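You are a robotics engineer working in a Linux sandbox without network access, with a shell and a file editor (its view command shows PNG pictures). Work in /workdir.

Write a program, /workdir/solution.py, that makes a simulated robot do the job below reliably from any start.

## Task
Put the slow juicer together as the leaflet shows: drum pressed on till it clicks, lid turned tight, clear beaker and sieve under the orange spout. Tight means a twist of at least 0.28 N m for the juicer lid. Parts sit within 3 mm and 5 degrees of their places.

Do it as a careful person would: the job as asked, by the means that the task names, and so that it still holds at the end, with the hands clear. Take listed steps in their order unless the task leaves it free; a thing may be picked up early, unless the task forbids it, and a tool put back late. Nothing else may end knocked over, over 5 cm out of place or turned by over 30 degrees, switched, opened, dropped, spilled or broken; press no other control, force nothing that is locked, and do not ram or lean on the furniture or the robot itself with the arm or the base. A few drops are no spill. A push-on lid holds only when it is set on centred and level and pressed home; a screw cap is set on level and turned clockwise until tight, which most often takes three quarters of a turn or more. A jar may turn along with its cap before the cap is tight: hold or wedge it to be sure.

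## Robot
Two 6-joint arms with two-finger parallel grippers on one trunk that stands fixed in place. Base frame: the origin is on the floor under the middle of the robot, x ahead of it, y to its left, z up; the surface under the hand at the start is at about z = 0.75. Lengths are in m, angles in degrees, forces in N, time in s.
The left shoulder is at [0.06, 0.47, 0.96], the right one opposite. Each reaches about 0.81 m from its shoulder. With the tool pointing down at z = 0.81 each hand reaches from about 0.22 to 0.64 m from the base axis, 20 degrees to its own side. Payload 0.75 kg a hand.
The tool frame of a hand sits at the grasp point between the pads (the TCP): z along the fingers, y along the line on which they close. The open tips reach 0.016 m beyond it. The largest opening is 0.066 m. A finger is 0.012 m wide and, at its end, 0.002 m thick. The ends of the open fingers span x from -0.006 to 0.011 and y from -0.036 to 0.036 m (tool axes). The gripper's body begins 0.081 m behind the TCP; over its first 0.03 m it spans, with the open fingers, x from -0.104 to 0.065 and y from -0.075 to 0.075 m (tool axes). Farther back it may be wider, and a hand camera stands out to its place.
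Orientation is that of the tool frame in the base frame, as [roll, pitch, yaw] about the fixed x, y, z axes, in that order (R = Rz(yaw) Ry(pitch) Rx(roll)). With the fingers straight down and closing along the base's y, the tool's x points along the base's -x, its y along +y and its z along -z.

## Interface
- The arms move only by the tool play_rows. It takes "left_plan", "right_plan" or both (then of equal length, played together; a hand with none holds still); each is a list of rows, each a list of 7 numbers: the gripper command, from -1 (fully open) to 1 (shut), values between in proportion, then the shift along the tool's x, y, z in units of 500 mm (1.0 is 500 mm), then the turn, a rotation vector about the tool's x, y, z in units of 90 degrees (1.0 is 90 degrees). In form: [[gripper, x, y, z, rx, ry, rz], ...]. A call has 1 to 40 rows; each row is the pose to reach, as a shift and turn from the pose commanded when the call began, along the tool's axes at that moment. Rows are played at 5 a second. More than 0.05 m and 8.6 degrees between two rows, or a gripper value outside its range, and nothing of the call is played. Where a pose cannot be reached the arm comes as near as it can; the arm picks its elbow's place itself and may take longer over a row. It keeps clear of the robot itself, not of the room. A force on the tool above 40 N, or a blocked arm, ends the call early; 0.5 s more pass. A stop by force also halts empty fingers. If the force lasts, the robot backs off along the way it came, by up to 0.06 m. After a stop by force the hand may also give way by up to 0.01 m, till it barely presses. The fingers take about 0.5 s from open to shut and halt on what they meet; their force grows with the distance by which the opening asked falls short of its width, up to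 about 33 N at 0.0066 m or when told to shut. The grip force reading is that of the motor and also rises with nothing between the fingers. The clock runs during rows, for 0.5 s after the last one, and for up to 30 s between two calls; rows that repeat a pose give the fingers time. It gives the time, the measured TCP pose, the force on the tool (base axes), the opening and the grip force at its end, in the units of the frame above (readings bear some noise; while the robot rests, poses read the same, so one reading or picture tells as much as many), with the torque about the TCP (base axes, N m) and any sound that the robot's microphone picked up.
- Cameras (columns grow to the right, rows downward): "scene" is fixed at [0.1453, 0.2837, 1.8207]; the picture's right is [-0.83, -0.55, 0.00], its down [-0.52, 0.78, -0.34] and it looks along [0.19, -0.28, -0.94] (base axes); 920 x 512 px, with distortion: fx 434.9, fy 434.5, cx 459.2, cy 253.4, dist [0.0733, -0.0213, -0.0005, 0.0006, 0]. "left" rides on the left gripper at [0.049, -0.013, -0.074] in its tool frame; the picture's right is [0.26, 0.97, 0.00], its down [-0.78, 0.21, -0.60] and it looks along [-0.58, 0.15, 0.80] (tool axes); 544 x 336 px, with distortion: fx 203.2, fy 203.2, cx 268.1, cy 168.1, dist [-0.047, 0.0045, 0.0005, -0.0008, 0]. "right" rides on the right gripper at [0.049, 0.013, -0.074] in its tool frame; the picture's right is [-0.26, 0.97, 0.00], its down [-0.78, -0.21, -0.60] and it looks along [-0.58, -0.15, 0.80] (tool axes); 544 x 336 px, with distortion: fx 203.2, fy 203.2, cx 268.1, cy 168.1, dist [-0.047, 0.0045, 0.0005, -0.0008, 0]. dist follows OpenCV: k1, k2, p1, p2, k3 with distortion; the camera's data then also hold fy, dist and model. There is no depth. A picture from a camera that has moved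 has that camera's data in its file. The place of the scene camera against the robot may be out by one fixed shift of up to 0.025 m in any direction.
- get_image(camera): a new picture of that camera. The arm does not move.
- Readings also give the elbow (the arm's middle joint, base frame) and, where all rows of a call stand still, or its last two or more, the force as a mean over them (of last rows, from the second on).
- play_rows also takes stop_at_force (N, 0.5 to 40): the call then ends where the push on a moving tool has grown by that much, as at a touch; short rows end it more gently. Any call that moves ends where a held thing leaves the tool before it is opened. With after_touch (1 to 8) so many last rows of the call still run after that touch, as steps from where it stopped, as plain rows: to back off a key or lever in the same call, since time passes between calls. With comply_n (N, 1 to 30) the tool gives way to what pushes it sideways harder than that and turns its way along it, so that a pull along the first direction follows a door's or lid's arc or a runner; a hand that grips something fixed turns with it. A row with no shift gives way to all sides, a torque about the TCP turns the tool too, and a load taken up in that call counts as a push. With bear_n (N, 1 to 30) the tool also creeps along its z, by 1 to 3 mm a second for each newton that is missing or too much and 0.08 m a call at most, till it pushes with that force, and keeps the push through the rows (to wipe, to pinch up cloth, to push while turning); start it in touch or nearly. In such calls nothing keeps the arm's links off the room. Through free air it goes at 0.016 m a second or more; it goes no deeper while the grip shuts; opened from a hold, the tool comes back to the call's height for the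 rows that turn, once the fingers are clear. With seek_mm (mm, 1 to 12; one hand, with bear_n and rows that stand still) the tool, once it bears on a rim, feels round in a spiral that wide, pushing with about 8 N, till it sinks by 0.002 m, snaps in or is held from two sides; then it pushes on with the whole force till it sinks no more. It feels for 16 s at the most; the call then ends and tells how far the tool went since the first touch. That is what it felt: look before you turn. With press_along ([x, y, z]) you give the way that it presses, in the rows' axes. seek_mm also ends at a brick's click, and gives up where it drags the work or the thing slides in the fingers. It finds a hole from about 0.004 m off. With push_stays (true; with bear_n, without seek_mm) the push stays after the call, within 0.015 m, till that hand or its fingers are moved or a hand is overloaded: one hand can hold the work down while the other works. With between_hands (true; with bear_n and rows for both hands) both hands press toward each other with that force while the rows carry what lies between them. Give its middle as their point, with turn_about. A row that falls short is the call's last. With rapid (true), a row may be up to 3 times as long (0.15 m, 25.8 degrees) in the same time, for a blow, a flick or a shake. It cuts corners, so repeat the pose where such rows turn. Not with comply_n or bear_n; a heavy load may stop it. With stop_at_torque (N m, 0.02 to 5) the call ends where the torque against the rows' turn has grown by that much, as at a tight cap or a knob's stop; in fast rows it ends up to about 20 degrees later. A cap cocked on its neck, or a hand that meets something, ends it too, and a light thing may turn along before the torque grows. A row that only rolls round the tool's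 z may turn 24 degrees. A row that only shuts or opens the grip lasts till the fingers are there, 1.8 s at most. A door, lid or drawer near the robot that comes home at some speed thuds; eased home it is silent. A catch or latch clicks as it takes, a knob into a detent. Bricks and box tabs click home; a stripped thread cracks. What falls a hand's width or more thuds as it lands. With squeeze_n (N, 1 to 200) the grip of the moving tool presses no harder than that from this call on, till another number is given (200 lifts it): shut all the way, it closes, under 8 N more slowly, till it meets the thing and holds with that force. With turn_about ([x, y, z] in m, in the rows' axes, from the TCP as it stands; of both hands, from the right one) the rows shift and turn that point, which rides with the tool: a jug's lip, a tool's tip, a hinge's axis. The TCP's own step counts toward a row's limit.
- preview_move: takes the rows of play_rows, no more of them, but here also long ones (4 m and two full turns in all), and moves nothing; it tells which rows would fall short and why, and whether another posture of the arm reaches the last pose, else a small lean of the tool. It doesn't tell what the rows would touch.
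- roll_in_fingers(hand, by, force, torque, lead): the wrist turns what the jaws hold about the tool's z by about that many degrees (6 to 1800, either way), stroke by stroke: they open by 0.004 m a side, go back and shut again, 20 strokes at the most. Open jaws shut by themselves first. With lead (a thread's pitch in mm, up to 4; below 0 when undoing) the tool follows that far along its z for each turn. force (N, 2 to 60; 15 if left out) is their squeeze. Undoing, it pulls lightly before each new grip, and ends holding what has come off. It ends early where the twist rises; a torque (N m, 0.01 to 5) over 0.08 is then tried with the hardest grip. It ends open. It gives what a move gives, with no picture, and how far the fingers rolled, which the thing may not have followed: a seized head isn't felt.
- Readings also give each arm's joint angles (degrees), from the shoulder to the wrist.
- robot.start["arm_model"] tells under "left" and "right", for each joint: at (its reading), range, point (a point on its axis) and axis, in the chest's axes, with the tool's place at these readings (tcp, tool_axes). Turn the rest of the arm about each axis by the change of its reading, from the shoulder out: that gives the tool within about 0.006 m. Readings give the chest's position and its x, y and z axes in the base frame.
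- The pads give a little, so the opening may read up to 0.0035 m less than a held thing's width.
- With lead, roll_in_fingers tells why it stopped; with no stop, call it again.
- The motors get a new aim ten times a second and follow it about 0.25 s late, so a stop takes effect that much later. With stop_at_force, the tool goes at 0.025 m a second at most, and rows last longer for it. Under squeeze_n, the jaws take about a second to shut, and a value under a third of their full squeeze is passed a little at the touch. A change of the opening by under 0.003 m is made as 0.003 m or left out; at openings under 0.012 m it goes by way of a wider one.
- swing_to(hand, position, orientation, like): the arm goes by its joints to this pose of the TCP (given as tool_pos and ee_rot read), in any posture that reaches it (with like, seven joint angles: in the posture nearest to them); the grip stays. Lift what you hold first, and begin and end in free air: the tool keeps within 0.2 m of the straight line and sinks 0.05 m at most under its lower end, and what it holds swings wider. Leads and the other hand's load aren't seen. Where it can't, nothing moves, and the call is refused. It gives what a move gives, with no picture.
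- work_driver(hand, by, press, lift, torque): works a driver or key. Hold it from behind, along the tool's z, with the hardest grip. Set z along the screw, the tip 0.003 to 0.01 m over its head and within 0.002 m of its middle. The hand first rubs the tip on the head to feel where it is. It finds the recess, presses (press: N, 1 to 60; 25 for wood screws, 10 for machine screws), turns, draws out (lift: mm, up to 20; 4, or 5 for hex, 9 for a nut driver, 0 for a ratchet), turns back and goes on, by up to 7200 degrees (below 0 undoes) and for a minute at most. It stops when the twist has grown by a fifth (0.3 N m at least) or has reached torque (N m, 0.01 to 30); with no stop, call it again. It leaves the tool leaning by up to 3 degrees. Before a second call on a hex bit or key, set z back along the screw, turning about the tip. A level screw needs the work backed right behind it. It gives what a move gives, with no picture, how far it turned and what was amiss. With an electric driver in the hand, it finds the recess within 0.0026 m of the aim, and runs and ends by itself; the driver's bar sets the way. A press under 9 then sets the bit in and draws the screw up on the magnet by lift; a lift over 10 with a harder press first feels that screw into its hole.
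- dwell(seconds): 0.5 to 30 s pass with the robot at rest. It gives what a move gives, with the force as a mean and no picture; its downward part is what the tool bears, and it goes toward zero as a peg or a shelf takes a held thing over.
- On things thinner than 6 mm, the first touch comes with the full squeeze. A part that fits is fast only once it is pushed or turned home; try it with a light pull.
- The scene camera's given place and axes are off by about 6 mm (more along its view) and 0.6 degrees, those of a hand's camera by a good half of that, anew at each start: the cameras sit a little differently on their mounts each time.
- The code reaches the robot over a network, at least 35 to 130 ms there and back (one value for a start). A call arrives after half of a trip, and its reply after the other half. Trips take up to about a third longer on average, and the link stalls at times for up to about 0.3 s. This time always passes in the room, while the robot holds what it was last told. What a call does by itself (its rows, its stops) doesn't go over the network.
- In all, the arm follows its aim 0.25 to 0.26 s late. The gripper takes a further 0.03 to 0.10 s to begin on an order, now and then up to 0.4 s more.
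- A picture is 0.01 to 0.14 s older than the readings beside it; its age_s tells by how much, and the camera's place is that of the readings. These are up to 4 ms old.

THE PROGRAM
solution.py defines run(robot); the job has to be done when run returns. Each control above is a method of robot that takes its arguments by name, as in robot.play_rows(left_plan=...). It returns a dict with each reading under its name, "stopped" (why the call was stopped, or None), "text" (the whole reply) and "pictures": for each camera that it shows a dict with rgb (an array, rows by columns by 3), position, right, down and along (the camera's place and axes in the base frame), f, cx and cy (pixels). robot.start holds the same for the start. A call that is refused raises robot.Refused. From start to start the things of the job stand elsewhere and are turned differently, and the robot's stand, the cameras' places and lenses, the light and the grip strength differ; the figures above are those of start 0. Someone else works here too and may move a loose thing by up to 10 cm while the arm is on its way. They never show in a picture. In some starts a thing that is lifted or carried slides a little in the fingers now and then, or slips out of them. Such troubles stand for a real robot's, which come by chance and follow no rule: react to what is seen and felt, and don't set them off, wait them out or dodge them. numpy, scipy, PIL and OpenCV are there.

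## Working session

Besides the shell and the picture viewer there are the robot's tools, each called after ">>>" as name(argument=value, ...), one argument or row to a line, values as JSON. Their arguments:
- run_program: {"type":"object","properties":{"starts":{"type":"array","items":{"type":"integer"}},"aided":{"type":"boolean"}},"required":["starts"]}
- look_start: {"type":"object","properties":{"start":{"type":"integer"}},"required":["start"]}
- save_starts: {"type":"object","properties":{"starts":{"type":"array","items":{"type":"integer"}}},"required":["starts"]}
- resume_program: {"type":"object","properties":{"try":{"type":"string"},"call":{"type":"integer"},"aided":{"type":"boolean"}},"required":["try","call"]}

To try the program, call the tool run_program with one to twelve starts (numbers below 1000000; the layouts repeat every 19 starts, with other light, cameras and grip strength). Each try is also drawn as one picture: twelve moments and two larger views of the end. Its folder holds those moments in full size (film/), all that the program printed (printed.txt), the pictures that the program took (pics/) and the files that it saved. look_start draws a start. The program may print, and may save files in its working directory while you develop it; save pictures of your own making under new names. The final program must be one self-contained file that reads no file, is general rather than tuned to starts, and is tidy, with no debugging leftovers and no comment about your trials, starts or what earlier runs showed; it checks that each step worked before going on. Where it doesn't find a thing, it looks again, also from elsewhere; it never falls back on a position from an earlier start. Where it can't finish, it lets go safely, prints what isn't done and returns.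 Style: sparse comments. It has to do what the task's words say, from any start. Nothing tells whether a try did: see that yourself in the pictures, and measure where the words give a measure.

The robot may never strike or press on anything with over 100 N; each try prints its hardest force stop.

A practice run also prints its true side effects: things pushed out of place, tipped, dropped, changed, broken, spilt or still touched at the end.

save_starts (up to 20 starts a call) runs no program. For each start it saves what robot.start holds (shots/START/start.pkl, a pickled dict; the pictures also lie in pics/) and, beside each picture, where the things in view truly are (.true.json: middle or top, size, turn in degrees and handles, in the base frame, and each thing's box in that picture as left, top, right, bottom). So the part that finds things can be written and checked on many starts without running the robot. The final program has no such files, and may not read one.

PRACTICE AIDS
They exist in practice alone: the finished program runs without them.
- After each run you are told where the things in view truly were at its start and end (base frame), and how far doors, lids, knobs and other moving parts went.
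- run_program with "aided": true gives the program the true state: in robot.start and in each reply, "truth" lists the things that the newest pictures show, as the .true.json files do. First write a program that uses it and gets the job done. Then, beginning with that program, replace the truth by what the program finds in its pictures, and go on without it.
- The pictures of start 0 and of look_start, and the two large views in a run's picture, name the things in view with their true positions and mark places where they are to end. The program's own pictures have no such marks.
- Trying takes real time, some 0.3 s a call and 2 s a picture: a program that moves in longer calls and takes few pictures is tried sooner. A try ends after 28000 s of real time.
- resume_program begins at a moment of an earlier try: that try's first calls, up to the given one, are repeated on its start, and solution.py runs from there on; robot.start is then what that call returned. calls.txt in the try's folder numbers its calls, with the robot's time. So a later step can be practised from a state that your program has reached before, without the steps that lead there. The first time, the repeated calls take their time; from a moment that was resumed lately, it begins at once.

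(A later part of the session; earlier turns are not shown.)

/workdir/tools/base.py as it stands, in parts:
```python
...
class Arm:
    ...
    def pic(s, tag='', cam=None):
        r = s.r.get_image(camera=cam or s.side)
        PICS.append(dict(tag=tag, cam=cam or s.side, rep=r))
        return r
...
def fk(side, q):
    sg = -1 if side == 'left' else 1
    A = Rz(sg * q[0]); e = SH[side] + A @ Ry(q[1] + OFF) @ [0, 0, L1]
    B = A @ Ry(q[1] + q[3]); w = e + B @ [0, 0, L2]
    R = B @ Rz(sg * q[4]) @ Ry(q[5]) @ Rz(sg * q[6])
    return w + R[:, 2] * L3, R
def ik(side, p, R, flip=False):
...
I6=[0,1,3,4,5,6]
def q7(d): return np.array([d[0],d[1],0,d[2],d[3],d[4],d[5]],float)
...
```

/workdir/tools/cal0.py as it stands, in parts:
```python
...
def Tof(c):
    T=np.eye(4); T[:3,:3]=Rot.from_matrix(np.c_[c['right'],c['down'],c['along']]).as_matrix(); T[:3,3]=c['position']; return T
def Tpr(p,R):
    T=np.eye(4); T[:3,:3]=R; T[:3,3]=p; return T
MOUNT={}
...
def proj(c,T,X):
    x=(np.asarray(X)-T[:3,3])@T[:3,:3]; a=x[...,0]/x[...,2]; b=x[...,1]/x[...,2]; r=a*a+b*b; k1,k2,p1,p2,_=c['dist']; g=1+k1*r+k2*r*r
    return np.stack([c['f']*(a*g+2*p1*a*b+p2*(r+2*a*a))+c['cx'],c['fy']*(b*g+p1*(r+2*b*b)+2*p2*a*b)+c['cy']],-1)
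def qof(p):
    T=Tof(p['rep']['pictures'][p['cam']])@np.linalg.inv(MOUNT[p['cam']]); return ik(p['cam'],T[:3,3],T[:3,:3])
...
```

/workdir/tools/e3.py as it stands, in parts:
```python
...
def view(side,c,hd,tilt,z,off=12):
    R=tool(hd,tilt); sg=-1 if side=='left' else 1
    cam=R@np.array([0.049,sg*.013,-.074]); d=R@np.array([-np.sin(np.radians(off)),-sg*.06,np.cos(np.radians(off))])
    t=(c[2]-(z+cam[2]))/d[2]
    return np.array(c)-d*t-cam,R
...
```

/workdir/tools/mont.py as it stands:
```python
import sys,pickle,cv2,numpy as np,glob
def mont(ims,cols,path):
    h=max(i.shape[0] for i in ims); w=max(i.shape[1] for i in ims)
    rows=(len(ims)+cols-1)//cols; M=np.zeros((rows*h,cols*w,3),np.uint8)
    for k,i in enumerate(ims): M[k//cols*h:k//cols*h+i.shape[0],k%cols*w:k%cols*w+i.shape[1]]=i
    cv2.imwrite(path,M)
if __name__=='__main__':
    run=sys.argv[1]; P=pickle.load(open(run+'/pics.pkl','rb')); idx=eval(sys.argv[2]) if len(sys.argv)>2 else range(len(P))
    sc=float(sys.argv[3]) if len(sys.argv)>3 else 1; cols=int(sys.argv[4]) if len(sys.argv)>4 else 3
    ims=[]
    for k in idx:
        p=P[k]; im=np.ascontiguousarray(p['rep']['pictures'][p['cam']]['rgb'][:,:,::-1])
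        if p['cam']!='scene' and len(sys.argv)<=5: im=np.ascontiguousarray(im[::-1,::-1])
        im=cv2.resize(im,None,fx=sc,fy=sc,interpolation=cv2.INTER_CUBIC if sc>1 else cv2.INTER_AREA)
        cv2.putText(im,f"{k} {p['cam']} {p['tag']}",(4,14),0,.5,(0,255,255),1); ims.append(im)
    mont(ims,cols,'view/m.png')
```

>>> run_program(
  starts=[8],
  aided=true,
)

```text
start 8: the program ran to its end; ended at 125 s after 123 calls; force stops 0; side effects: none; picture: runs/006_start8/film.png
truly, at the start (base frame, m): slow juicer base middle [0.45, 0.005, 0.813], turned -90.0 degrees; green wiper cage middle [0.393, 0.227, 0.781], turned -88.0 degrees; clear juice beaker middle [0.274, 0.429, 0.786], turned -88.0 degrees; froth sieve middle [0.277, 0.335, 0.769], turned -88.0 degrees; orange seal middle [0.28, 0.253, 0.759], turned -88.0 degrees; cone strainer middle [0.401, -0.316, 0.786], turned -90.0 degrees; black pulp beaker middle [0.401, -0.41, 0.786], turned -90.0 degrees; brown auger middle [0.283, -0.2, 0.788], turned -90.0 degrees; cream feed cone middle [0.289, -0.292, 0.771], turned -90.0 degrees; black pusher middle [0.289, -0.386, 0.79], turned -90.0 degrees; juicing drum middle [0.388, 0.383, 0.779], turned -88.0 degrees; juicer lid middle [0.395, -0.206, 0.796], turned -90.0 degrees; juicer leaflet middle [0.655, 0.005, 0.883], turned -90.0 degrees; right juicer tray middle [0.345, -0.3, 0.756], turned -90.0 degrees; left juicer tray middle [0.336, 0.327, 0.756], turned -88.0 degrees; bar spoon middle [0.475, -0.36, 0.754], turned 88.0 degrees
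truly, at the end (base frame, m): slow juicer base middle [0.45, 0.005, 0.813], turned -90.0 degrees; green wiper cage middle [0.393, 0.227, 0.781], turned -88.0 degrees; clear juice beaker middle [0.274, 0.429, 0.786], turned -88.0 degrees; froth sieve middle [0.277, 0.335, 0.769], turned -88.0 degrees; orange seal middle [0.28, 0.253, 0.759], turned -88.0 degrees; cone strainer middle [0.401, -0.316, 0.786], turned -90.0 degrees; black pulp beaker middle [0.401, -0.41, 0.786], turned -90.0 degrees; brown auger middle [0.283, -0.2, 0.788], turned -90.0 degrees; cream feed cone middle [0.289, -0.292, 0.771], turned -90.0 degrees; black pusher middle [0.289, -0.386, 0.79], turned -90.0 degrees; juicer lid middle [0.395, -0.206, 0.796], turned -90.0 degrees; right juicer tray middle [0.345, -0.3, 0.756], turned -90.0 degrees; juicer leaflet middle [0.655, 0.005, 0.883], turned -90.0 degrees; bar spoon middle [0.475, -0.36, 0.754], turned 88.0 degrees; left juicer tray middle [0.336, 0.327, 0.756], turned -88.0 degrees; blue ice cream ball middle [0.563, -0.27, 0.779], turned -10.0 degrees
top None []
 left t 93.2 cmd [0.5  0.12 1.  ] err [-2.2  4.1  2.2] rot [0.  0.4 0.2] F [-5.8, 6.2, -1.3] T [-0.1, -0.04, 0.0] w 0.033 0.1 stop None []
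 left t 94.9 cmd [0.5  0.12 1.  ] err [-2.1  3.9  2.3] rot [-0.   0.3  0.2] F [-3.7, 2.9, -0.6] T [0.07, 0.09, 0.11] w 0.017 0.1 stop None []
 left t 96.7 cmd [0.5  0.12 1.  ] err [-1.8  4.   2.4] rot [0.1 0.3 0.2] F [-5.3, 5.9, -1.4] T [-0.05, -0.03, -0.09] w 0.0 25.5 stop None []
 left t 98.6 cmd [0.35 0.3  1.  ] err [ 1.2 -1.7 -0.6] rot [-0.4 -0.   0.1] F [4.7, -3.7, 0.8] T [-0.02, -0.07, 0.04] w 0.0659 0.1 stop None []
 right t 99.6 cmd [ 0.35 -0.3   1.  ] err [-2.4  0.4 -3.2] rot [-0.1  0.2  0. ] F [-5.2, -2.7, -1.9] T [0.06, -0.03, -0.04] w 0.0659 0.0 stop None []
 right t 101.8 cmd [ 0.5  -0.12  1.  ] err [-0.1 -3.1 -3.3] rot [-0.6  0.8 -0.1] F [-6.7, -7.0, -2.3] T [-0.02, 0.08, 0.0] w 0.0659 0.1 stop None []
 right t 103.2 cmd [ 0.5  -0.12  1.  ] err [ 0.1 -2.8 -3.2] rot [-0.6  0.8 -0.1] F [-6.0, -5.6, -1.1] T [-0.01, 0.03, -0.02] w 0.0659 0.2 stop None []
 right t 105.0 cmd [ 0.5  -0.12  1.  ] err [ 0.8 -2.9 -2.5] rot [-0.6  0.5 -0.3] F [-3.2, -3.9, -0.5] T [-0.06, 0.09, 0.03] w 0.0499 0.0 stop None []
 right t 106.7 cmd [ 0.5  -0.12  1.  ] err [ 1.3 -1.8 -2.2] rot [-0.3  0.3 -0.4] F [-3.7, -4.1, -0.4] T [0.07, -0.05, 0.08] w 0.033 0.0 stop None []
 right t 108.4 cmd [ 0.5  -0.12  1.  ] err [ 1.3 -1.6 -2.2] rot [-0.3  0.3 -0.3] F [-2.2, -2.5, 0.8] T [0.01, 0.04, -0.08] w 0.017 0.0 stop None []
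 right t 110.1 cmd [ 0.5  -0.12  1.  ] err [ 1.3 -1.5 -2.2] rot [-0.3  0.3 -0.2] F [-1.9, -2.2, 0.8] T [-0.02, 0.02, -0.08] w 0.0 25.4 stop None []
 right t 112.1 cmd [ 0.35 -0.3   1.  ] err [ 1.4  4.8 -1.1] rot [-0.  -0.2  0. ] F [4.8, 4.1, 1.4] T [-0.02, -0.11, -0.03] w 0.0659 0.1 stop None []
 left t 114.7 cmd [0.36 0.06 1.  ] err [-2.2  5.9 -0.4] rot [0.2 0.1 0.5] F [-3.8, 5.7, -1.5] T [0.07, 0.08, 0.11] w 0.0659 0.0 stop None []
 right t 117.7 cmd [ 0.36 -0.06  1.02] err [-2.  -2.4 -2. ] rot [-0.7  0.4 -0.1] F [-4.7, -5.5, -1.9] T [-0.1, 0.01, 0.0] w 0.0659 0.1 stop None []
 right t 119.6 cmd [ 0.27 -0.06  1.04] err [ 1.8  2.4 -5.4] rot [-0.7 -0.1 -0.1] F [4.0, 5.9, 0.5] T [0.08, 0.0, 0.07] w 0.0659 0.0 stop None []
 right t 121.6 cmd [ 0.33 -0.1   1.06] err [-0.9  2.2 -2.9] rot [-0.5  0.3  0.2] F [3.9, 5.0, -0.7] T [0.04, -0.04, -0.07] w 0.0659 0.0 stop None []
 right t 124.7 cmd [ 0.3  -0.3   1.05] err [-1.7 -0.9 -2. ] rot [0.1 0.2 0.4] F [-4.8, -2.5, -4.6] T [0.08, 0.0, 0.06] w 0.0659 0.2 stop None []
```

```bash
cd /workdir; grep -E '^(S|dwell|H|\[)' runs/006_start8/printed.txt | cut -c1-80; python3 - <<'EOF'
import sys; sys.path.insert(0,'/workdir/tools')
from cal0 import *
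P=pickle.load(open('/workdir/runs/006_start8/pics.pkl','rb'))
for j in range(6):
    a,b=P[2*j]['rep']['pictures']['left'],P[2*j+1]['rep']['pictures']['left']
    ga,gb=[cv2.cvtColor(x['rgb'],cv2.COLOR_RGB2GRAY) for x in (a,b)]
    m=(cv2.erode(cv2.blur(ga,(21,21)),np.ones((15,15)))>110).astype(np.uint8)
    pa=cv2.goodFeaturesToTrack(ga,200,.02,6,mask=m); pb,st,_=cv2.calcOpticalFlowPyrLK(ga,gb,pa,None,winSize=(13,13))
    # predicted flow assuming leaflet plane
    foot=np.array([.55,.005,.75]); nrm=np.array([np.cos(np.radians(27.2)),0,-np.sin(np.radians(27.2))])
    K=np.array([[a['f'],0,a['cx']],[0,a['fy'],a['cy']],[0,0,1]]); Ta,Tb=Tof(a),Tof(b)
    d=np.c_[cv2.undistortPoints(pa,K,a['dist'])[:,0],np.ones(len(pa))]@Ta[:3,:3].T; X=Ta[:3,3]+d*(((foot-Ta[:3,3])@nrm)/(d@nrm))[:,None]
    ok=(abs(X[:,1])<.2)&(X[:,2]>.76)&(X[:,2]<1.0)
    X=X[ok]; obs=pb[ok,0]; qb=qof(P[2*j+1])
    def res(x): return (proj(b,Tpr(*fk('left',qb+q7(np.eye(6)[j]*x[0])))@MOUNT['left'],X)-proj(b,Tpr(*fk('left',qb))@MOUNT['left'],X)+proj(b,Tb,X)-obs).ravel()
    s=least_squares(res,[0.],loss='soft_l1',f_scale=.3); print(j,len(X),'extra joint turn',s.x.round(2),'read',(qb-qof(P[2*j]))[I6].round(2),'rms',np.median(abs(s.fun)).round(2))
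EOF
python3 tools/mont.py runs/006_start8 "[12,14,16,17,19,21,22,23,25]" 1 3
```

```text
[ 51.3465  20.5729   0.      94.3257 -13.8855  31.5101  22.3032]
S 0.15 [0.22 0.66 0.22 0.38 0.07 0.23] [3.7, -5.8, -2.0]
S 0.30 [0.21 0.65 0.15 0.69 0.41 0.2 ] [2.6, -3.8, -1.5]
S 0.45 [0.23 0.64 0.21 0.73 0.35 0.27] [3.6, -4.0, -0.3]
S 0.60 [0.23 0.6  0.53 0.93 0.44 0.14] [2.4, -3.7, 1.0]
S 0.75 [0.23 0.64 0.59 0.31 0.59 1.1 ] [3.0, -2.3, 1.4]
S 0.90 [0.21 0.6  0.78 1.07 1.11 1.06] [0.8, -1.2, -0.2]
S 1.05 [0.24 0.6  1.05 1.05 0.72 1.12] [2.7, -1.8, 1.2]
S 1.20 [0.45 0.63 1.06 0.88 1.15 1.37] [1.1, 0.7, 2.3]
S 1.35 [0.48 0.68 1.03 1.37 1.21 1.59] [-0.4, -0.7, 1.9]
S 1.50 [0.51 0.83 1.25 1.43 1.46 1.54] [1.5, -0.3, 2.0]
S 1.35 [0.52 0.89 1.23 1.65 1.48 1.37] [-0.4, -0.7, 1.7]
S 1.20 [0.55 0.92 1.15 1.32 1.51 1.4 ] [0.6, 0.3, 0.3]
S 1.05 [0.57 0.86 1.29 0.86 0.89 1.47] [1.7, -2.2, 1.6]
S 0.90 [0.52 0.86 1.25 1.13 1.3  1.11] [-2.2, 2.9, -1.4]
S 0.75 [0.54 0.87 1.24 0.86 0.71 1.  ] [-1.4, -0.9, -2.2]
S 0.60 [0.5  0.89 1.16 0.63 0.62 0.82] [-0.4, 0.7, -1.9]
S 0.45 [0.43 0.88 1.01 0.84 0.75 0.48] [-1.2, 1.8, -3.2]
S 0.30 [0.39 0.84 0.87 0.51 0.58 0.37] [-0.5, -0.6, -3.1]
S 0.15 [0.3  0.83 0.72 0.45 0.43 0.16] [-0.5, 0.7, -3.7]
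S -0.00 [ 0.35  0.73  0.66 -0.12 -0.03  0.41] [2.0, -3.4, -3.2]
S -0.15 [ 0.27  0.64  0.45 -0.06  0.06  0.26] [0.7, -0.4, -4.5]
S -0.30 [ 0.05  0.4   0.36 -0.04 -0.36  0.02] [0.9, -3.0, -3.3]
S -0.45 [-0.07  0.37  0.19  0.15 -0.3  -0.76] [-0.7, -0.3, -5.0]
S -0.60 [-0.15 -0.02  0.17  0.32 -0.45 -1.1 ] [0.4, -1.6, -3.8]
S -0.75 [-0.13 -0.05  0.04 -0.93 -0.68 -0.75] [1.9, -0.6, -2.9]
S -0.90 [-0.19 -0.13 -0.18 -0.58 -0.97 -0.98] [-0.2, -1.9, -3.5]
S -1.05 [-0.4  -0.35 -0.38 -0.42 -1.2  -1.33] [0.5, -2.3, -2.7]
S -1.20 [-0.41 -0.41 -0.51 -0.39 -1.12 -1.38] [-0.8, -1.4, -4.4]
S -1.35 [-0.43 -0.64 -0.66 -1.38 -1.19 -1.37] [0.1, -0.2, -3.6]
S -1.50 [-0.52 -0.76 -0.96 -0.98 -1.57 -1.59] [1.9, -2.6, -2.7]
S -1.35 [-0.52 -0.77 -1.04 -1.32 -1.41 -1.3 ] [1.4, -1.8, -2.7]
S -1.20 [-0.49 -0.81 -0.99 -1.18 -1.34 -1.09] [2.2, -4.5, -0.9]
S -1.05 [-0.51 -0.78 -1.02 -0.65 -1.   -1.34] [0.9, -1.6, -1.0]
S -0.90 [-0.52 -0.78 -1.02 -0.51 -0.91 -1.39] [2.4, -2.5, -0.8]
S -0.75 [-0.47 -0.81 -0.93 -1.14 -0.31 -0.4 ] [2.4, -1.6, -0.8]
S -0.60 [-0.52 -0.79 -0.61 -0.55 -0.57 -0.51] [3.8, -3.8, 0.7]
S -0.45 [-0.52 -0.85 -0.4  -0.21 -0.58 -0.7 ] [2.1, -2.7, 1.9]
S -0.30 [-0.38 -0.8  -0.23 -0.77 -0.48 -0.01] [2.2, -2.0, 1.7]
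S -0.15 [-0.3  -0.8  -0.05 -0.06 -0.17 -0.05] [-0.7, 0.6, 2.2]
S 0.00 [-0.28 -0.8   0.12  0.15 -0.07 -0.1 ] [-0.2, 0.3, 1.9]
S 0.15 [-0.19 -0.74  0.18  0.05  0.03  0.15] [1.3, -0.4, 1.6]
S 0.30 [-0.15 -0.34  0.3   0.54  0.58  0.33] [-1.6, 1.7, 2.0]
dwell [-0.08 -0.24  0.22  0.53  0.66  0.41] [-0.8, 0.2, 2.1]
dwell [-0.08 -0.25  0.35  0.67  0.62  0.22] [-0.9, 0.5, 1.7]
dwell [-0.05 -0.25  0.44  0.6   0.53  0.31] [0.1, 0.3, 1.1]
H 0 1 [-0.12 -0.21  0.42 -0.06 -0.1  -0.18]
H 0 -1 [ 0.04 -0.22  0.37  0.18  0.13 -0.01]
H 1 1 [ 0.01  0.74  0.25  0.47  0.59 -0.18]
H 1 -1 [ 0.1  -0.86  0.23 -0.84 -0.02  0.89]
H 2 1 [ 0.06 -0.62  0.38  0.24  0.42 -0.09]
H 2 -1 [ 0.03 -0.69  0.09  0.72  0.27 -0.48]
H 3 1 [ 0.03 -0.59  0.04  0.48  0.27 -0.52]
H 3 -1 [ 0.04 -0.56  0.07  0.07  0.18 -0.48]
H 4 1 [ 0.02 -0.56  0.09  0.1   0.47 -0.36]
H 4 -1 [ 0.04 -0.56  0.12  0.29 -0.24 -0.18]
H 5 1 [ 0.01 -0.55  0.15  0.3   0.24  0.36]
H 5 -1 [ 0.01 -0.53  0.17 -0.22 -0.11  0.01]
0 145 extra joint turn [-0.01] read [ 0.14  0.03 -0.1   0.37  0.26  0.03] rms 0.09
1 148 extra joint turn [0.01] read [ 0.01 -1.54 -0.08 -1.11 -0.62  0.81] rms 1.99
2 144 extra joint turn [-0.] read [ 0.03  0.   -0.41  0.51 -0.04 -0.32] rms 0.47
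3 148 extra joint turn [0.04] read [-0.    0.02  0.01 -0.35 -0.   -0.04] rms 0.08
4 148 extra joint turn [0.02] read [ 0.    0.09 -0.04  0.34 -0.8   0.  ] rms 0.36
5 145 extra joint turn [0.08] read [-0.01  0.01 -0.01 -0.41 -0.29 -0.47] rms 0.17
```

View /workdir/view/m.png

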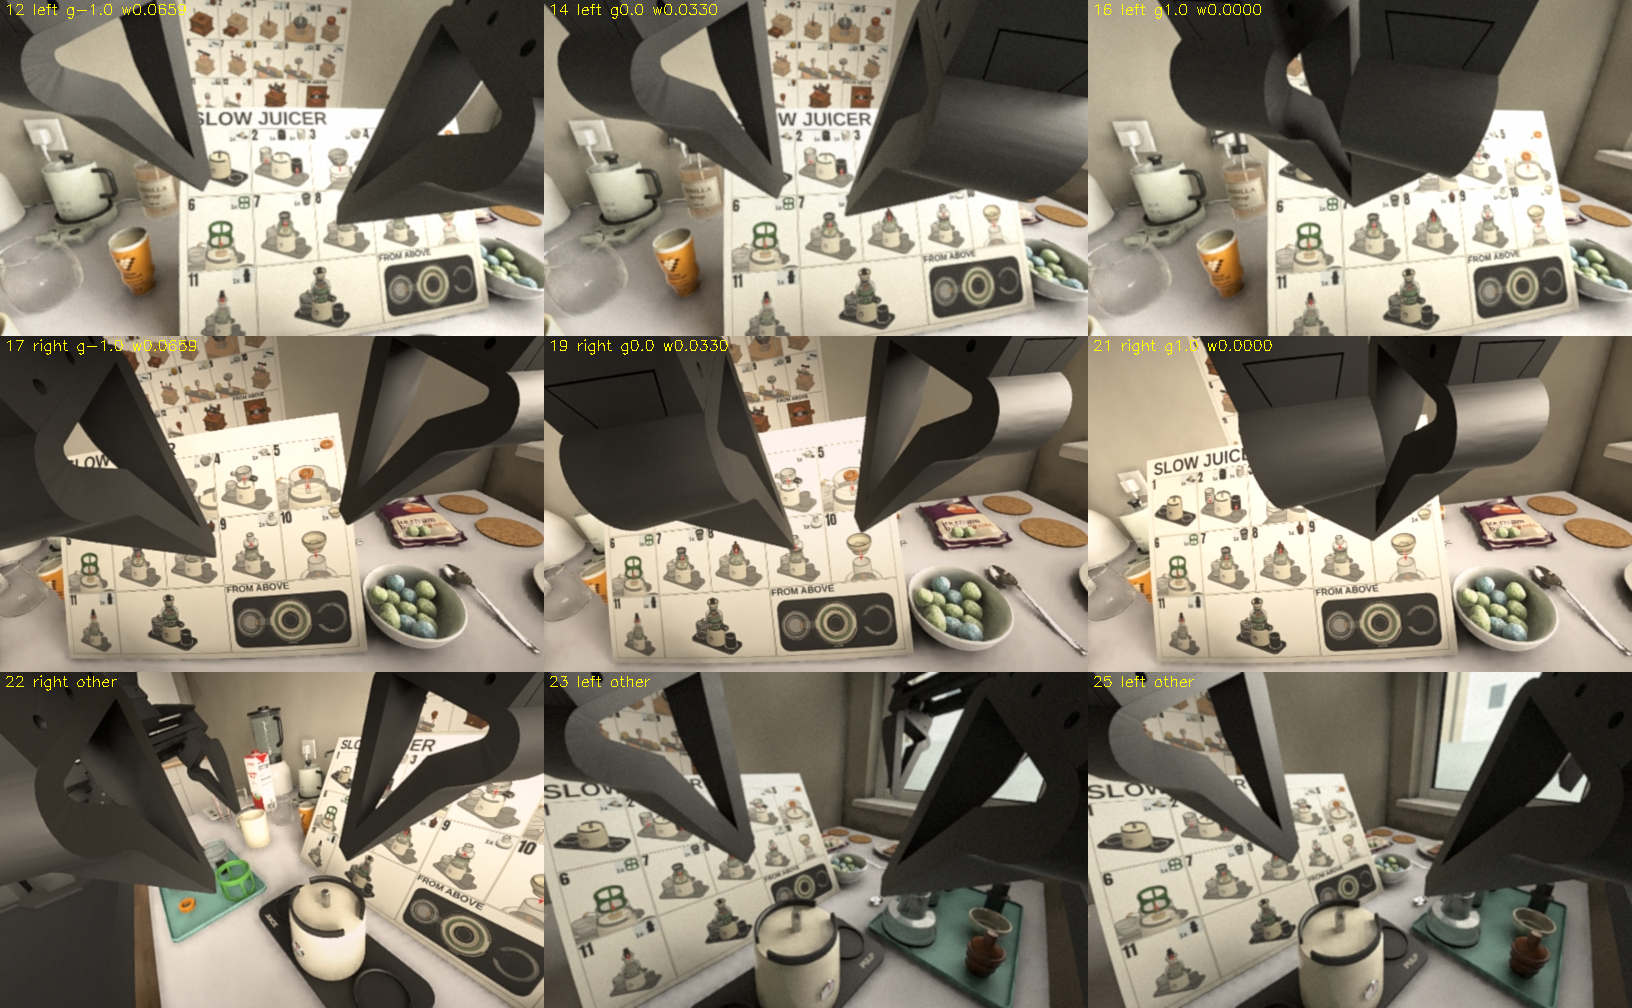

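```bash
cd /workdir; python3 - <<'EOF'
import sys; sys.path.insert(0,'/workdir/tools')
from cal0 import *
from mont import mont
L=pickle.load(open('/workdir/runs/006_start8/log.pkl','rb'))
E=np.array([(np.array(l['rep']['left_tool_pos'])-l['p'])*1000 for l in L[2:44]]); print(E.round(1).T)
P=pickle.load(open('/workdir/runs/006_start8/pics.pkl','rb'))
ims=[]
for k,w,sg in ((12,.0659,1),(12,.0659,-1),(17,.0659,1),(17,.0659,-1)):
    side=P[k]['cam']; c=P[k]['rep']['pictures'][side]; S=5000
    z,x=np.meshgrid(np.arange(620)/S-.095,np.arange(450)/S-.045)
    X=np.stack([x,np.full_like(x,sg*w/2),z],-1); uv=proj(c,MOUNT[side],X).astype(np.float32)
    im=cv2.remap((255*(c['rgb'][:,:,::-1]/255.)**.6).astype(np.uint8),uv[...,0],uv[...,1],cv2.INTER_CUBIC)
    for zz in range(-90,30,10): cv2.line(im,(int((zz/1000+.095)*S),0),(int((zz/1000+.095)*S),450),(0,255,255) if zz else (0,0,255),1); cv2.putText(im,str(zz),(int((zz/1000+.095)*S)+2,12),0,.4,(0,0,255))
    for xx in range(-40,50,10): cv2.line(im,(0,int((xx/1000+.045)*S)),(620,int((xx/1000+.045)*S)),(0,255,255) if xx else (0,0,255),1); cv2.putText(im,str(xx),(2,int((xx/1000+.045)*S)-2),0,.4,(0,0,255))
    ims.append(im)
mont(ims,2,'/workdir/view/a.png')
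EOF
```

```text
[[ -1.7  -0.8   0.4   0.5   2.5   1.7   2.7   2.4   2.9   3.1   1.1   0.1  -0.5  -2.5  -2.9  -3.4  -4.4  -4.4  -4.5  -4.7  -5.1  -4.   -4.5  -5.2  -4.2  -4.6  -3.8  -4.8  -4.1  -4.   -2.1  -1.3
   -0.8   0.3   1.3   1.5   1.8   2.5   1.3   1.7   2.4   1.7]
 [ -0.8  -0.9  -1.5  -0.6   0.1   1.2   0.6   0.1  -1.   -0.1   0.2   0.6   0.4   1.9   0.9   1.3   1.7   1.7   1.8   0.8   1.    1.3   1.7   1.8   2.    0.8   0.8   1.    1.5  -0.1   0.   -0.2
   -0.2  -0.4   1.4   1.4   1.4   1.6   1.4   1.6   1.3   2.1]
 [ -5.2  -2.7  -0.1   0.6   2.6   3.2   4.8   6.5   8.5   7.9   4.7   2.4   0.6  -2.7  -4.3  -6.4  -8.3  -9.4 -10.8 -11.2 -11.9 -11.1 -12.7 -11.5 -12.2 -12.3 -11.3 -12.9 -12.  -11.1  -7.7  -5.
   -3.1  -0.4   1.1   1.8   3.6   4.8   5.5   6.9   8.5   5.5]]
```

View /workdir/view/a.png

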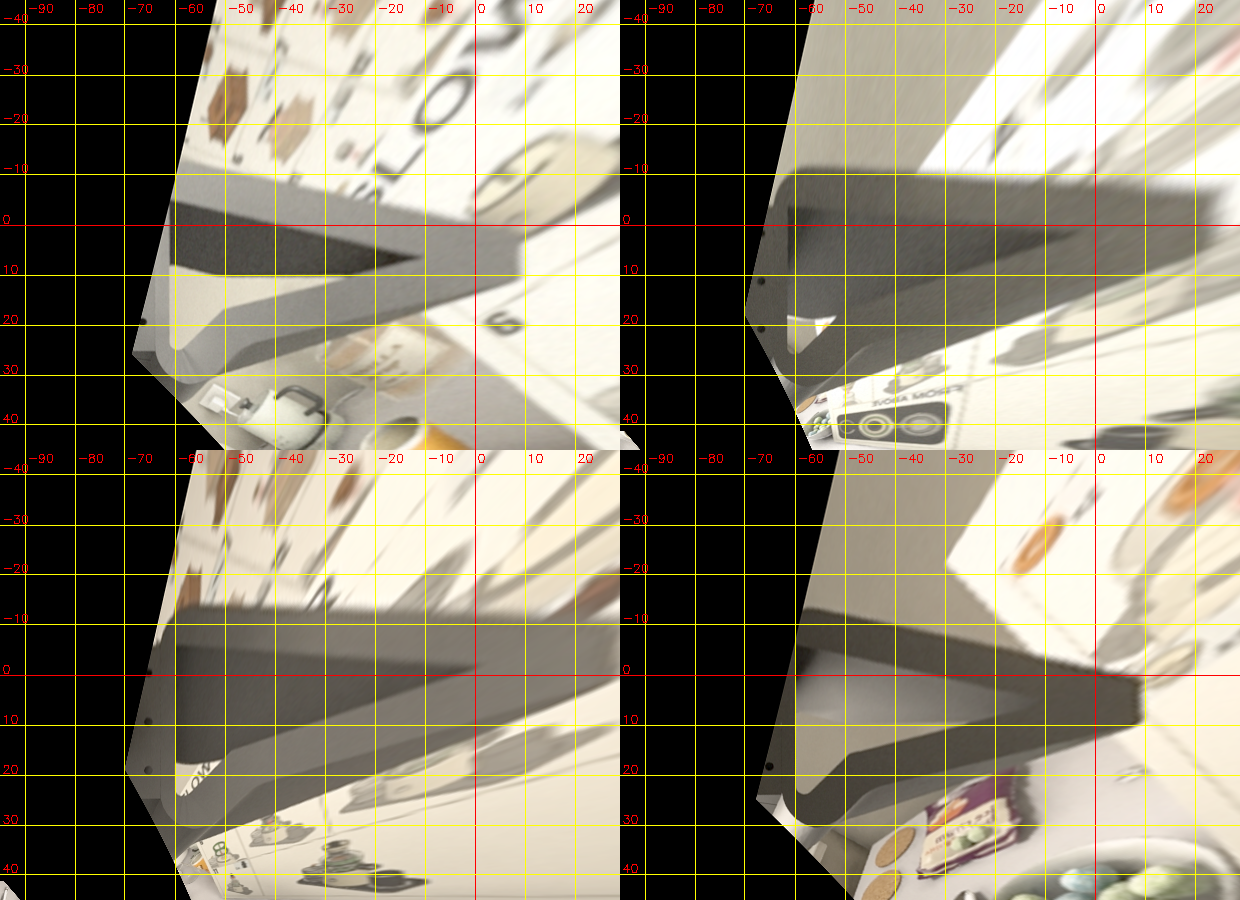

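```bash
cd /workdir
cat > tools/vis.py <<'EOF'
import numpy as np, cv2
from scipy.spatial import ConvexHull
from scipy.spatial.transform import Rotation

def pose(p=(0, 0, 0), R=np.eye(3)):
    T = np.eye(4); T[:3, :3], T[:3, 3] = R, p
    return T
def apply(T, X): return np.asarray(X) @ T[:3, :3].T + T[:3, 3]
def inv(T): return pose(-T[:3, :3].T @ T[:3, 3], T[:3, :3].T)
def nudge(T, d): return pose(T[:3, 3] + d[:3], Rotation.from_rotvec(d[3:]).as_matrix() @ T[:3, :3])
def gap(A, B): return np.r_[A[:3, 3] - B[:3, 3], Rotation.from_matrix(A[:3, :3] @ B[:3, :3].T).as_rotvec()]
STEP, DARK, ORANGE = 0, 1, 2

class Shape:
    def __init__(s, rings=(), lines=(), walls=(), solids=(), blocks=(), spacing=2.0):
        P, T, K, G = [], [], [], []
        for g, ring in enumerate(rings):
            r, z, kind, y, a0, a1 = (*ring, *(STEP, 0, 0, 360)[len(ring) - 2:])
            n = max(6, int(round(r) * np.radians(a1 - a0) / spacing)) if 0 else 72 if a1 - a0 > 200 else 30
            a = np.radians(a0 + (a1 - a0) * (np.arange(n) + .5) / n)
            P.append(np.c_[r * np.cos(a), y + r * np.sin(a), 0 * a + z]); T.append(np.c_[-np.sin(a), np.cos(a), 0 * a]); K += [kind] * n; G += [g] * n
        for g, line in enumerate(lines):
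            a, b, n = np.array(line[0], float), np.array(line[1], float), line[2]
            P.append(a + (b - a) * ((np.arange(n) + .5) / n)[:, None]); T.append(np.tile((b - a) / np.linalg.norm(b - a), (n, 1))); K += [STEP] * n; G += [100 + g] * n
        s.P, s.T, s.K, s.G = np.vstack(P) / 1000, np.vstack(T), np.array(K), np.array(G)
        W = []
        for g, (r0, z0, r1, z1, n) in enumerate(walls):
            L = np.hypot(r1 - r0, z1 - z0)
            W += [((r0 + (r1 - r0) * t) / 1000, (z0 + (z1 - z0) * t) / 1000, (r1 - r0) / L, (z1 - z0) / L, 200 + g) for t in (np.arange(n) + .5) / n]
        s.W = np.array(W).reshape(-1, 5)
        s.cones = np.array([(*a, *b) for line in solids for a, b in zip(line, line[1:])], float).reshape(-1, 4) / 1000
        s.cones[:, 3] += 1e-6 * (s.cones[:, 3] == s.cones[:, 1])
        s.blocks = [ConvexHull(np.array(b) / 1000).equations for b in blocks]
    def edges(s, eye):
        r, z, tr, tz, g = s.W.T
        c = (tz * r - tr * (z - eye[2])) / (tz * np.hypot(*eye[:2]))
        ok = abs(c) < 0.97
        P, T, K, G = [s.P], [s.T], [s.K], [s.G]
        for sg in (1, -1):
            a = np.arctan2(eye[1], eye[0]) + sg * np.arccos(np.clip(c, -1, 1))
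            P.append(np.c_[r * np.cos(a), r * np.sin(a), z]); T.append(sg * np.c_[tr * np.cos(a), tr * np.sin(a), tz]); K.append(np.where(ok, STEP, -1)); G.append(g.astype(int))
        return np.vstack(P), np.vstack(T), np.concatenate(K), np.concatenate(G)
    def hides(s, eye, X):
        D = X - eye; end = 1 - 0.0012 / np.linalg.norm(D, axis=1); hit = np.zeros(len(X), bool)
        if len(s.cones):
            r0, z0, r1, z1 = s.cones.T[:, :, None]; k = (r1 - r0) / (z1 - z0); re = r0 - 0.0002 + k * (eye[2] - z0); rd = k * D[:, 2]
            a = (D[:, :2] ** 2).sum(1) - rd ** 2; b = D[:, :2] @ eye[:2] - re * rd; c = eye[:2] @ eye[:2] - re ** 2
            q = b * b - a * c; root = np.sqrt(np.maximum(q, 0))
            for t in ((-b - root) / a, (-b + root) / a):
                z = eye[2] + t * D[:, 2]
                hit |= ((q > 0) & (t > 0) & (t < end) & ((z - z0) * (z - z1) < 0)).any(0)
        for E in s.blocks:
            o = E[:, :3] @ eye + E[:, 3]; d = D @ E[:, :3].T + 1e-12; t = -o / d
            hit |= np.where(d < 0, t, 0).max(1) < np.minimum(np.where(d > 0, t, 1).min(1), end)
        return hit

class View:
    def __init__(s, pic):
        s.rgb = np.asarray(pic['rgb']); x = cv2.GaussianBlur(s.rgb.astype(np.float32), (0, 0), 0.6)
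        s.img = x @ np.array([[.33, .7, -.35], [.45, -.7, -.35], [.22, 0, .7]], np.float32)
        s.f, s.c, s.dist = np.array([pic['f'], pic.get('fy', pic['f'])]), np.array([pic['cx'], pic['cy']]), pic.get('dist', np.zeros(5))
        s.size = np.array(s.rgb.shape[1::-1])
        s.told = pose(pic['position'], Rotation.from_matrix(np.c_[pic['right'], pic['down'], pic['along']]).as_matrix()); s.T = s.told
    def pixels(s, x):
        ab = x[..., :2] / np.maximum(x[..., 2:], 1e-3); r = np.minimum((ab ** 2).sum(-1, keepdims=True), 4); k1, k2, p1, p2 = s.dist[:4]
        return s.c + s.f * (ab * (1 + k1 * r + k2 * r * r + 2 * ab @ [[p2], [p1]]) + r * [p2, p1])
    def project(s, X): return s.pixels(apply(inv(s.T), X))
    def inside(s, uv, m=3): return ((uv > m) & (uv < s.size - 1 - m)).all(-1)
    def marks(s, uv, n, kind, reach):
        """edge candidates along each normal: offsets and strengths"""
        o = np.arange(-reach - 2, reach + 2.1, .5); t = n[:, ::-1] * [1, -1]; prof = 0
        for side in (-1.2, 0, 1.2):
            m = (uv[:, None] + side * t[:, None] + o[:, None] * n[:, None]).astype(np.float32)
            prof = prof + cv2.remap(s.img, m, None, cv2.INTER_LINEAR, borderMode=cv2.BORDER_REPLICATE) / 3
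        level = 25 + (prof[:, :-6, 0] + prof[:, 6:, 0]) / 2
        e = np.linalg.norm(prof[:, 4:-2] - prof[:, 2:-4], axis=2)
        line = (prof[:, :-6] + prof[:, 6:]) / 2 - prof[:, 3:-3]
        e = np.where(kind[:, None] == DARK, line[..., 0], np.where(kind[:, None] == ORANGE, line @ [0.15, -1, .6], e))
        a, b, c = e[:, :-2], e[:, 1:-1], e[:, 2:]
        peak = (b > a) & (b >= c) & (b > 0)
        at = o[4:-4] + .25 * (a - c) / np.minimum(a - 2 * b + c, -1e-6)
        w = (b / level[:, 1:-1] ** .7) ** 2; w = np.where(peak, w / (w + .13 ** 2), 0)
        best = np.argsort(-w, axis=1)[:, :max(3, int(reach * .8))]
        return np.take_along_axis(np.clip(at, -99, 99), best, 1), np.take_along_axis(w, best, 1)

def samples(view, shape, T, scene, thin=True):
    """visible model edge points: index, world point, pixel, normal, kind"""
    eye = view.T[:3, 3]
    P, D, K, G = shape.edges(apply(inv(T), eye)); X = apply(T, P)
    uv = view.project(X); d = view.project(X + 1e-4 * D @ T[:3, :3].T) - uv
    ok = (K >= 0) & view.inside(uv) & ((X - eye) @ view.T[:3, 2] > .02)
    for other, To in scene:
        i = np.flatnonzero(ok)
        if len(i): ok[i] = ~other.hides(apply(inv(To), eye), apply(inv(To), X[i]))
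    i = np.flatnonzero(ok)
    if thin and len(i):
        i = i[np.unique(np.c_[G[i], np.floor(uv[i] / 3)], axis=0, return_index=True)[1]]
    n = d[i, ::-1] * [1, -1]
    return i, X[i], uv[i], n / np.linalg.norm(n, axis=1, keepdims=True), K[i], G[i]

def lever(view, X, n, about):
    """pixels along the normal for each unit of a twist about a point"""
    uv = view.project(X)
    g = np.stack([((view.project(X + 1e-5 * e) - uv) * n).sum(1) for e in np.eye(3)], 1) / 1e-5
    return np.c_[g, np.cross(X - about, g)]
EOF
cat > tools/dev.py <<'EOF'
import sys; sys.path.insert(0,'/workdir/tools')
from base import *
from vis import *
from mont import mont
from scipy.optimize import least_squares
def mount(side):
    sg=-1 if side=='left' else 1
    return pose([.0486,sg*.0129,-.075],Rotation.from_euler('ZXZ',[-90+sg*14.84,36.645,180],degrees=True).as_matrix())
def load(run):
    out=[]
    for p in pickle.load(open(f'/workdir/runs/{run}/pics.pkl','rb')):
        v=View(p['rep']['pictures'][p['cam']]); v.side=p['cam']; v.tag=p['tag']; v.truth=p['rep'].get('truth'); v.width=p.get('width',.0659); v.extra=p
        if v.side!='scene':
            T=v.told@inv(mount(v.side)); v.q=ik(v.side,T[:3,3],T[:3,:3])
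        out.append(v)
    return out
def draw(view,items,scene,sc=3,box=None,gamma=.7,marks=None,dots=True):
    im=(255*(view.rgb[:,:,::-1]/255.)**gamma).astype(np.uint8); H,W=im.shape[:2]
    pts=[samples(view,sh,T,scene,thin=False) for sh,T in items]
    if box is None: box=(0,0,W,H)
    elif isinstance(box,int):
        uv=pts[0][2]; c=(uv.min(0)+uv.max(0))/2 if len(uv) else np.array([W/2,H/2]); x0=int(np.clip(c[0]-box/2,0,W-box)); y0=int(np.clip(c[1]-box/2,0,H-box)); box=(x0,y0,x0+box,y0+box)
    im=cv2.resize(im[box[1]:box[3],box[0]:box[2]],None,fx=sc,fy=sc,interpolation=cv2.INTER_CUBIC)
    cols=[(0,0,255),(0,255,255),(255,0,255),(255,255,0),(0,255,0),(255,128,0)]
    if dots:
      for i,X,uv,n,K,G in pts:
        for p,g in zip(uv,G):
            cv2.circle(im,tuple(np.round(((p-box[:2]+.5)*sc-.5)*8).astype(int)),6,cols[g%6],-1,cv2.LINE_AA,3)
    return im if view.side=='scene' else np.ascontiguousarray(im[::-1,::-1])
EOF
python3 - <<'EOF'
import sys; sys.path.insert(0,'/workdir/tools')
from dev import *
V=load('006_start8')
ims=[]
for k in (12,14,17,19):
    v=V[k]; im=(255*(v.rgb[100:,:,::-1]/255.)**.55).astype(np.uint8); im=cv2.resize(im,None,fx=1.7,fy=1.7,interpolation=cv2.INTER_CUBIC)
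    for x in range(0,544,20): cv2.line(im,(int(x*1.7),0),(int(x*1.7),400),(0,200,200) if x%100 else (0,0,255),1) if x%100==0 else cv2.line(im,(int(x*1.7),0),(int(x*1.7),6),(0,0,255),1)
    for y in range(100,336,50): cv2.line(im,(0,int((y-100)*1.7)),(925,int((y-100)*1.7)),(0,0,255),1)
    ims.append(im)
mont(ims,2,'view/a.png')
EOF
```

```text
(no output)
```

View /workdir/view/a.png

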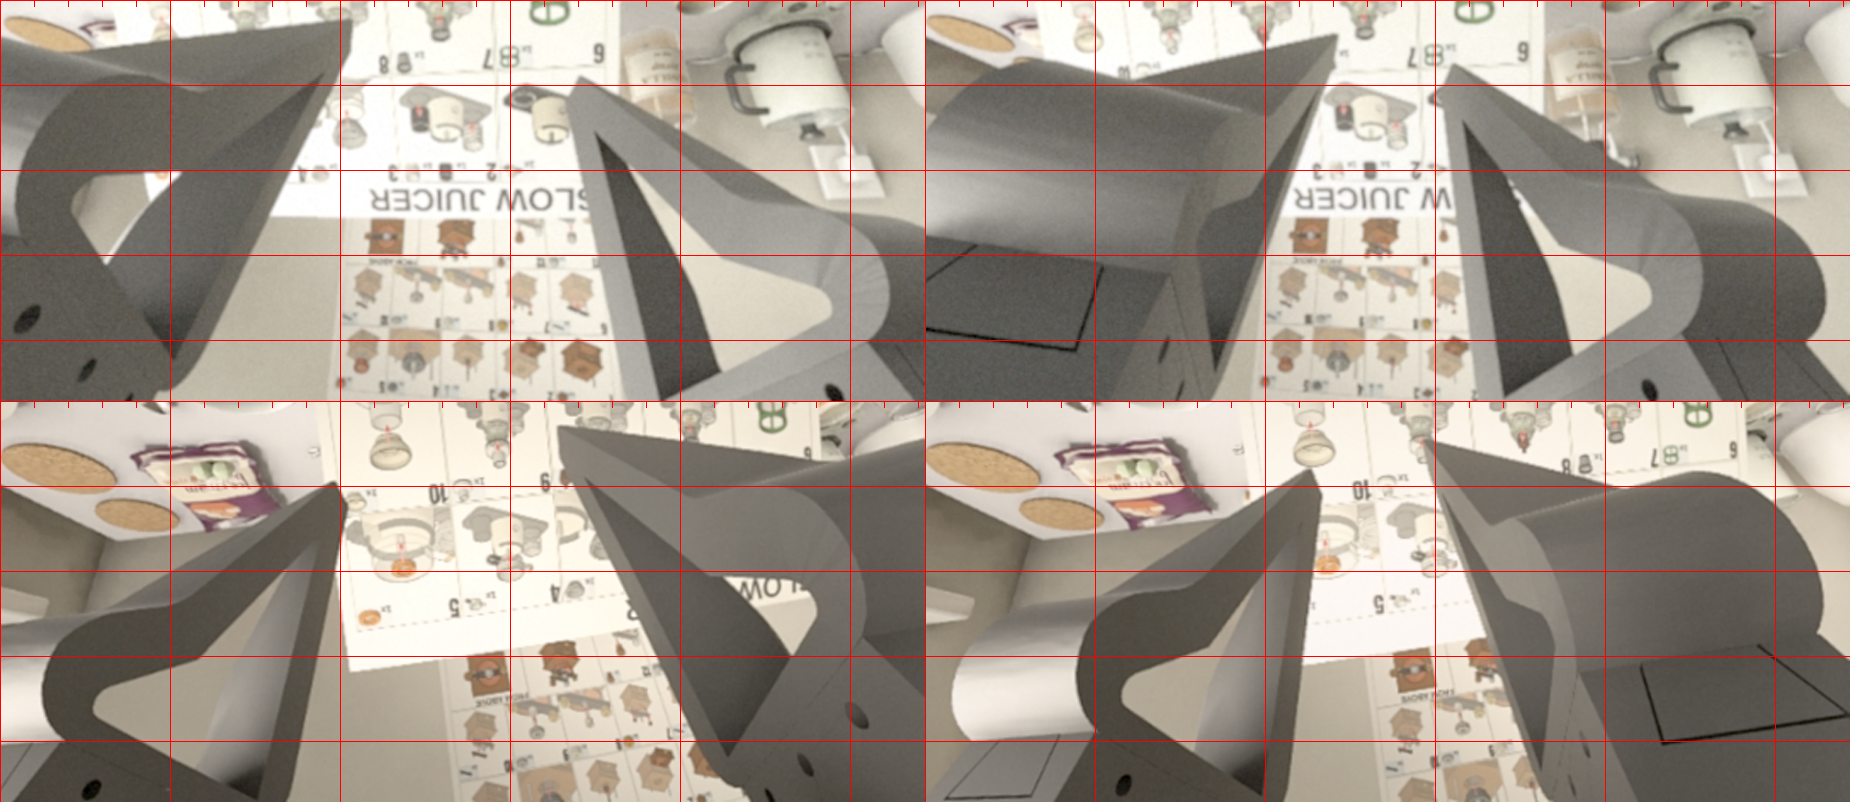

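```bash
cd /workdir; python3 - <<'EOF'
import sys; sys.path.insert(0,'/workdir/tools')
from dev import *
V=load('006_start8')
O={(12,.0659,-1):dict(V1=(349,19),V2=(352,55),V3=(323,73),V4=(175,357),V6=(197,92),V7=(27,318)),
(12,.0659,1):dict(V1=(580,77),V2=(566,101),V3=(595,131),V5=(727,258),V7=(833,392)),
(14,.033,-1):dict(V1=(1337,34),V3=(1313,92),V4=(1217,372),V7=(1163,348),V6=(1268,113)),
(14,.033,1):dict(V1=(1453,65),V2=(1437,93),V3=(1463,120),V4=(1505,396),V5=(1561,245),V7=(1649,389),V8=(1804,342),J=(1684,333)),
(17,.0659,-1):dict(V1=(335,481),V2=(348,506),V3=(318,540),V5=(197,659),V7=(92,790),V6=(176,603),V4=(258,800)),
(17,.0659,1):dict(V1=(558,427),V2=(560,458),V3=(586,479),V4=(727,756),V7=(856,715),V6=(692,498),V5=(707,574),J=(864,640)),
(19,.033,-1):dict(V1=(1312,469),V2=(1322,497),V3=(1297,530),V5=(1209,646),V7=(1124,785),V4=(1262,794),J=(1096,731),V8=(975,735),V6=(1193,586)),
(19,.033,1):dict(V1=(1425,438),V3=(1442,496),V4=(1541,768),V6=(1493,525),V5=(1503,597),V7=(1586,727),J=(1578,672),V8=(1818,634))}
N=['V1','V2','V3','V4','V5','V6','V7','V8','J']
x0=np.array([[8,0,16],[-3,0,16],[3,0,-8],[-5,0,-60],[16,0,-48],[20,0,-45],[20,0,-67],[26,25,-65],[26,0,-65]],float)
def res(x):
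    X=x[:27].reshape(-1,3); r=[]
    for (k,w,sg),d in O.items():
        v=V[k]; m=x[27:33] if v.side=='left' else x[33:39]
        v.T=nudge(mount(v.side),np.r_[m[:3]/1000,np.radians(m[3:])])
        for n,(a,b) in d.items():
            p=X[N.index(n)]/1000; r+=list(v.project([p[0],sg*(w/2+p[1]),p[2]])-[(a%925+.5)/1.7-.5,100+(b%401+.5)/1.7-.5])
    return np.r_[r,x[27:]/np.tile([3,3,3,.4,.4,.4],2)*.7]
s=least_squares(res,np.r_[x0.ravel(),np.zeros(12)],loss='soft_l1')
for n,p in zip(N,s.x[:27].reshape(-1,3)): print(n,p.round(1))
print(s.x[27:].reshape(2,6).round(2), np.abs(s.fun).mean())
EOF
```

```text
V1 [ 7.3  0.7 14.8]
V2 [-1.1 -0.7 11.9]
V3 [ 1.8  1.9 -5.5]
V4 [-16.5   6.9 -57.5]
V5 [ 11.1   5.4 -45.7]
V6 [ 19.4   5.7 -40.6]
V7 [ 11.9   8.  -63.7]
V8 [ 18.6  27.1 -60.6]
J [ 19.2   7.8 -60.9]
[[-0.87 -2.14  0.61  0.02 -0.09  0.11]
 [ 0.87  2.46 -0.61 -0.13  0.09 -0.07]] 0.7246063312730288
```

```bash
cd /workdir; cat >> tools/dev.py <<'EOF'
def pick(at,w,pred,sig):
    s=w*np.exp(-.5*((at-pred[:,None])/sig)**2); k=s.argmax(1); j=np.arange(len(k)); return at[j,k],s[j,k]
def tune(x0,build,sig,prior=None,stages=((6,3),(4,1.5),(3,1),(3,.7)),eps=.02):
    """build(x)->list of (view,camT,shape,T,scene)"""
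    x=np.array(x0,float); x0=x.copy() if prior is None else prior
    for reach,sg in stages:
        S=[]
        for v,C,sh,T,scene in build(x):
            v.T=C; i,X,uv,n,K,G=samples(v,sh,T,scene)
            S.append((i,uv,n,*v.marks(uv,n,K,reach)) if len(i) else None)
        def off(x):
            r=[]
            for s,(v,C,sh,T,scene) in zip(S,build(x)):
                if s is None: continue
                v.T=C; P=sh.edges(apply(inv(T),C[:3,3]))[0][s[0]]; r.append(((v.project(apply(T,P))-s[1])*s[2]).sum(1))
            return np.concatenate(r)
        o=off(x); J=np.stack([(off(x+e*eps)-o)/eps for e in np.eye(len(x))],1)
        at=np.vstack([s[3] for s in S if s]); w=np.vstack([s[4] for s in S if s]); d=np.zeros(len(x))
        for it in range(8):
            a,ww=pick(at,w,J@d,sg); H=(J.T*ww)@J/.5+np.diag(1/sig**2); d=np.linalg.solve(H,(J.T*ww)@a/.5-(x-x0)/sig**2)
        x=x+d
    a,ww=pick(at,w,J@d,sg)
    return x,ww.mean(),np.sqrt(np.diag(np.linalg.inv(H)))
EOF
cat > tools/fing.py <<'EOF'
from dev import *
def lines(x):
    V1,V2,V6,Tp,O1,O2,V3,V4,V5=x[:27].reshape(-1,3)
    return [(V1,V2,4),(V1+(V6-V1)*.05,V6,14),(V2+(Tp-V2)*.04,Tp,20),(O1,O2,14),(V3+(V4-V3)*.1,V4+(V3-V4)*.2,8),(V3+(V5-V3)*.1,V5,8)]
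def fshape(x,sg): return Shape(lines=[(np.array(a)*[1,sg,1],np.array(b)*[1,sg,1],n) for a,b,n in lines(x)])
X0=np.array([7.3,.5,14.8, -1.1,0,12.5, 19.4,5.7,-40.6, -20,6.5,-50, 7.5,2,14.5, 18,21,-25, 1.8,1.9,-5.5, -16.5,6.9,-57.5, 11.1,5.4,-45.7])
def mt(side,m): return nudge(mount(side),np.r_[m[:3]/1000,np.radians(m[3:])])
if __name__=='__main__':
    V=load('006_start8')[12:22]
    for v in V: v.width=float(v.tag.split('w')[1])
    V=[v for v in V if v.width>.01]
    def build(x):
        F={sg:fshape(x,sg) for sg in (1,-1)}
        return [(v,mt(v.side,x[27:33] if v.side=='left' else x[33:39]),F[sg],pose([0,sg*v.width/2,0]),[]) for v in V for sg in (1,-1) if not (v.width<.04 and sg*(1 if v.side=='right' else -1)>0)]
    x0=np.r_[X0,-.87,-2.14,.61,0,0,0,.87,2.46,-.61,0,0,0]
    x,sc,sd=tune(x0,build,np.r_[np.ones(27)*1.5,np.tile([2,2,2,.3,.3,.3],2)],stages=((10,5),(6,3),(4,1.5),(3,1),(3,.7)))
    print(x[:27].reshape(-1,3).round(2),x[27:].round(2),sc); np.save('tools/fing.npy',x)
    B=build(x); ims=[]
    for v in (V[0],V[1],V[4],V[6]):
        it=[b for b in B if b[0] is v]; v.T=it[0][1]; ims.append(draw(v,[(b[2],b[3]) for b in it],[],sc=1.7,box=(0,90,544,336),gamma=.55))
    mont(ims,2,'view/a.png')
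EOF
python3 tools/fing.py
```

```text
[[  8.59   0.1   13.68]
 [ -1.01  -0.03  13.18]
 [ 19.33   6.09 -40.57]
 [-22.88   6.12 -49.03]
 [  8.16   1.98  14.63]
 [ 16.86  19.31 -25.96]
 [  2.59   1.86  -4.49]
 [-16.2    7.13 -57.58]
 [ 10.96   6.16 -45.65]] [ 0.17 -2.09  0.05 -0.01 -0.11  0.14  1.79  2.56 -1.32 -0.17 -0.02 -0.15] 0.8469604449439472
```

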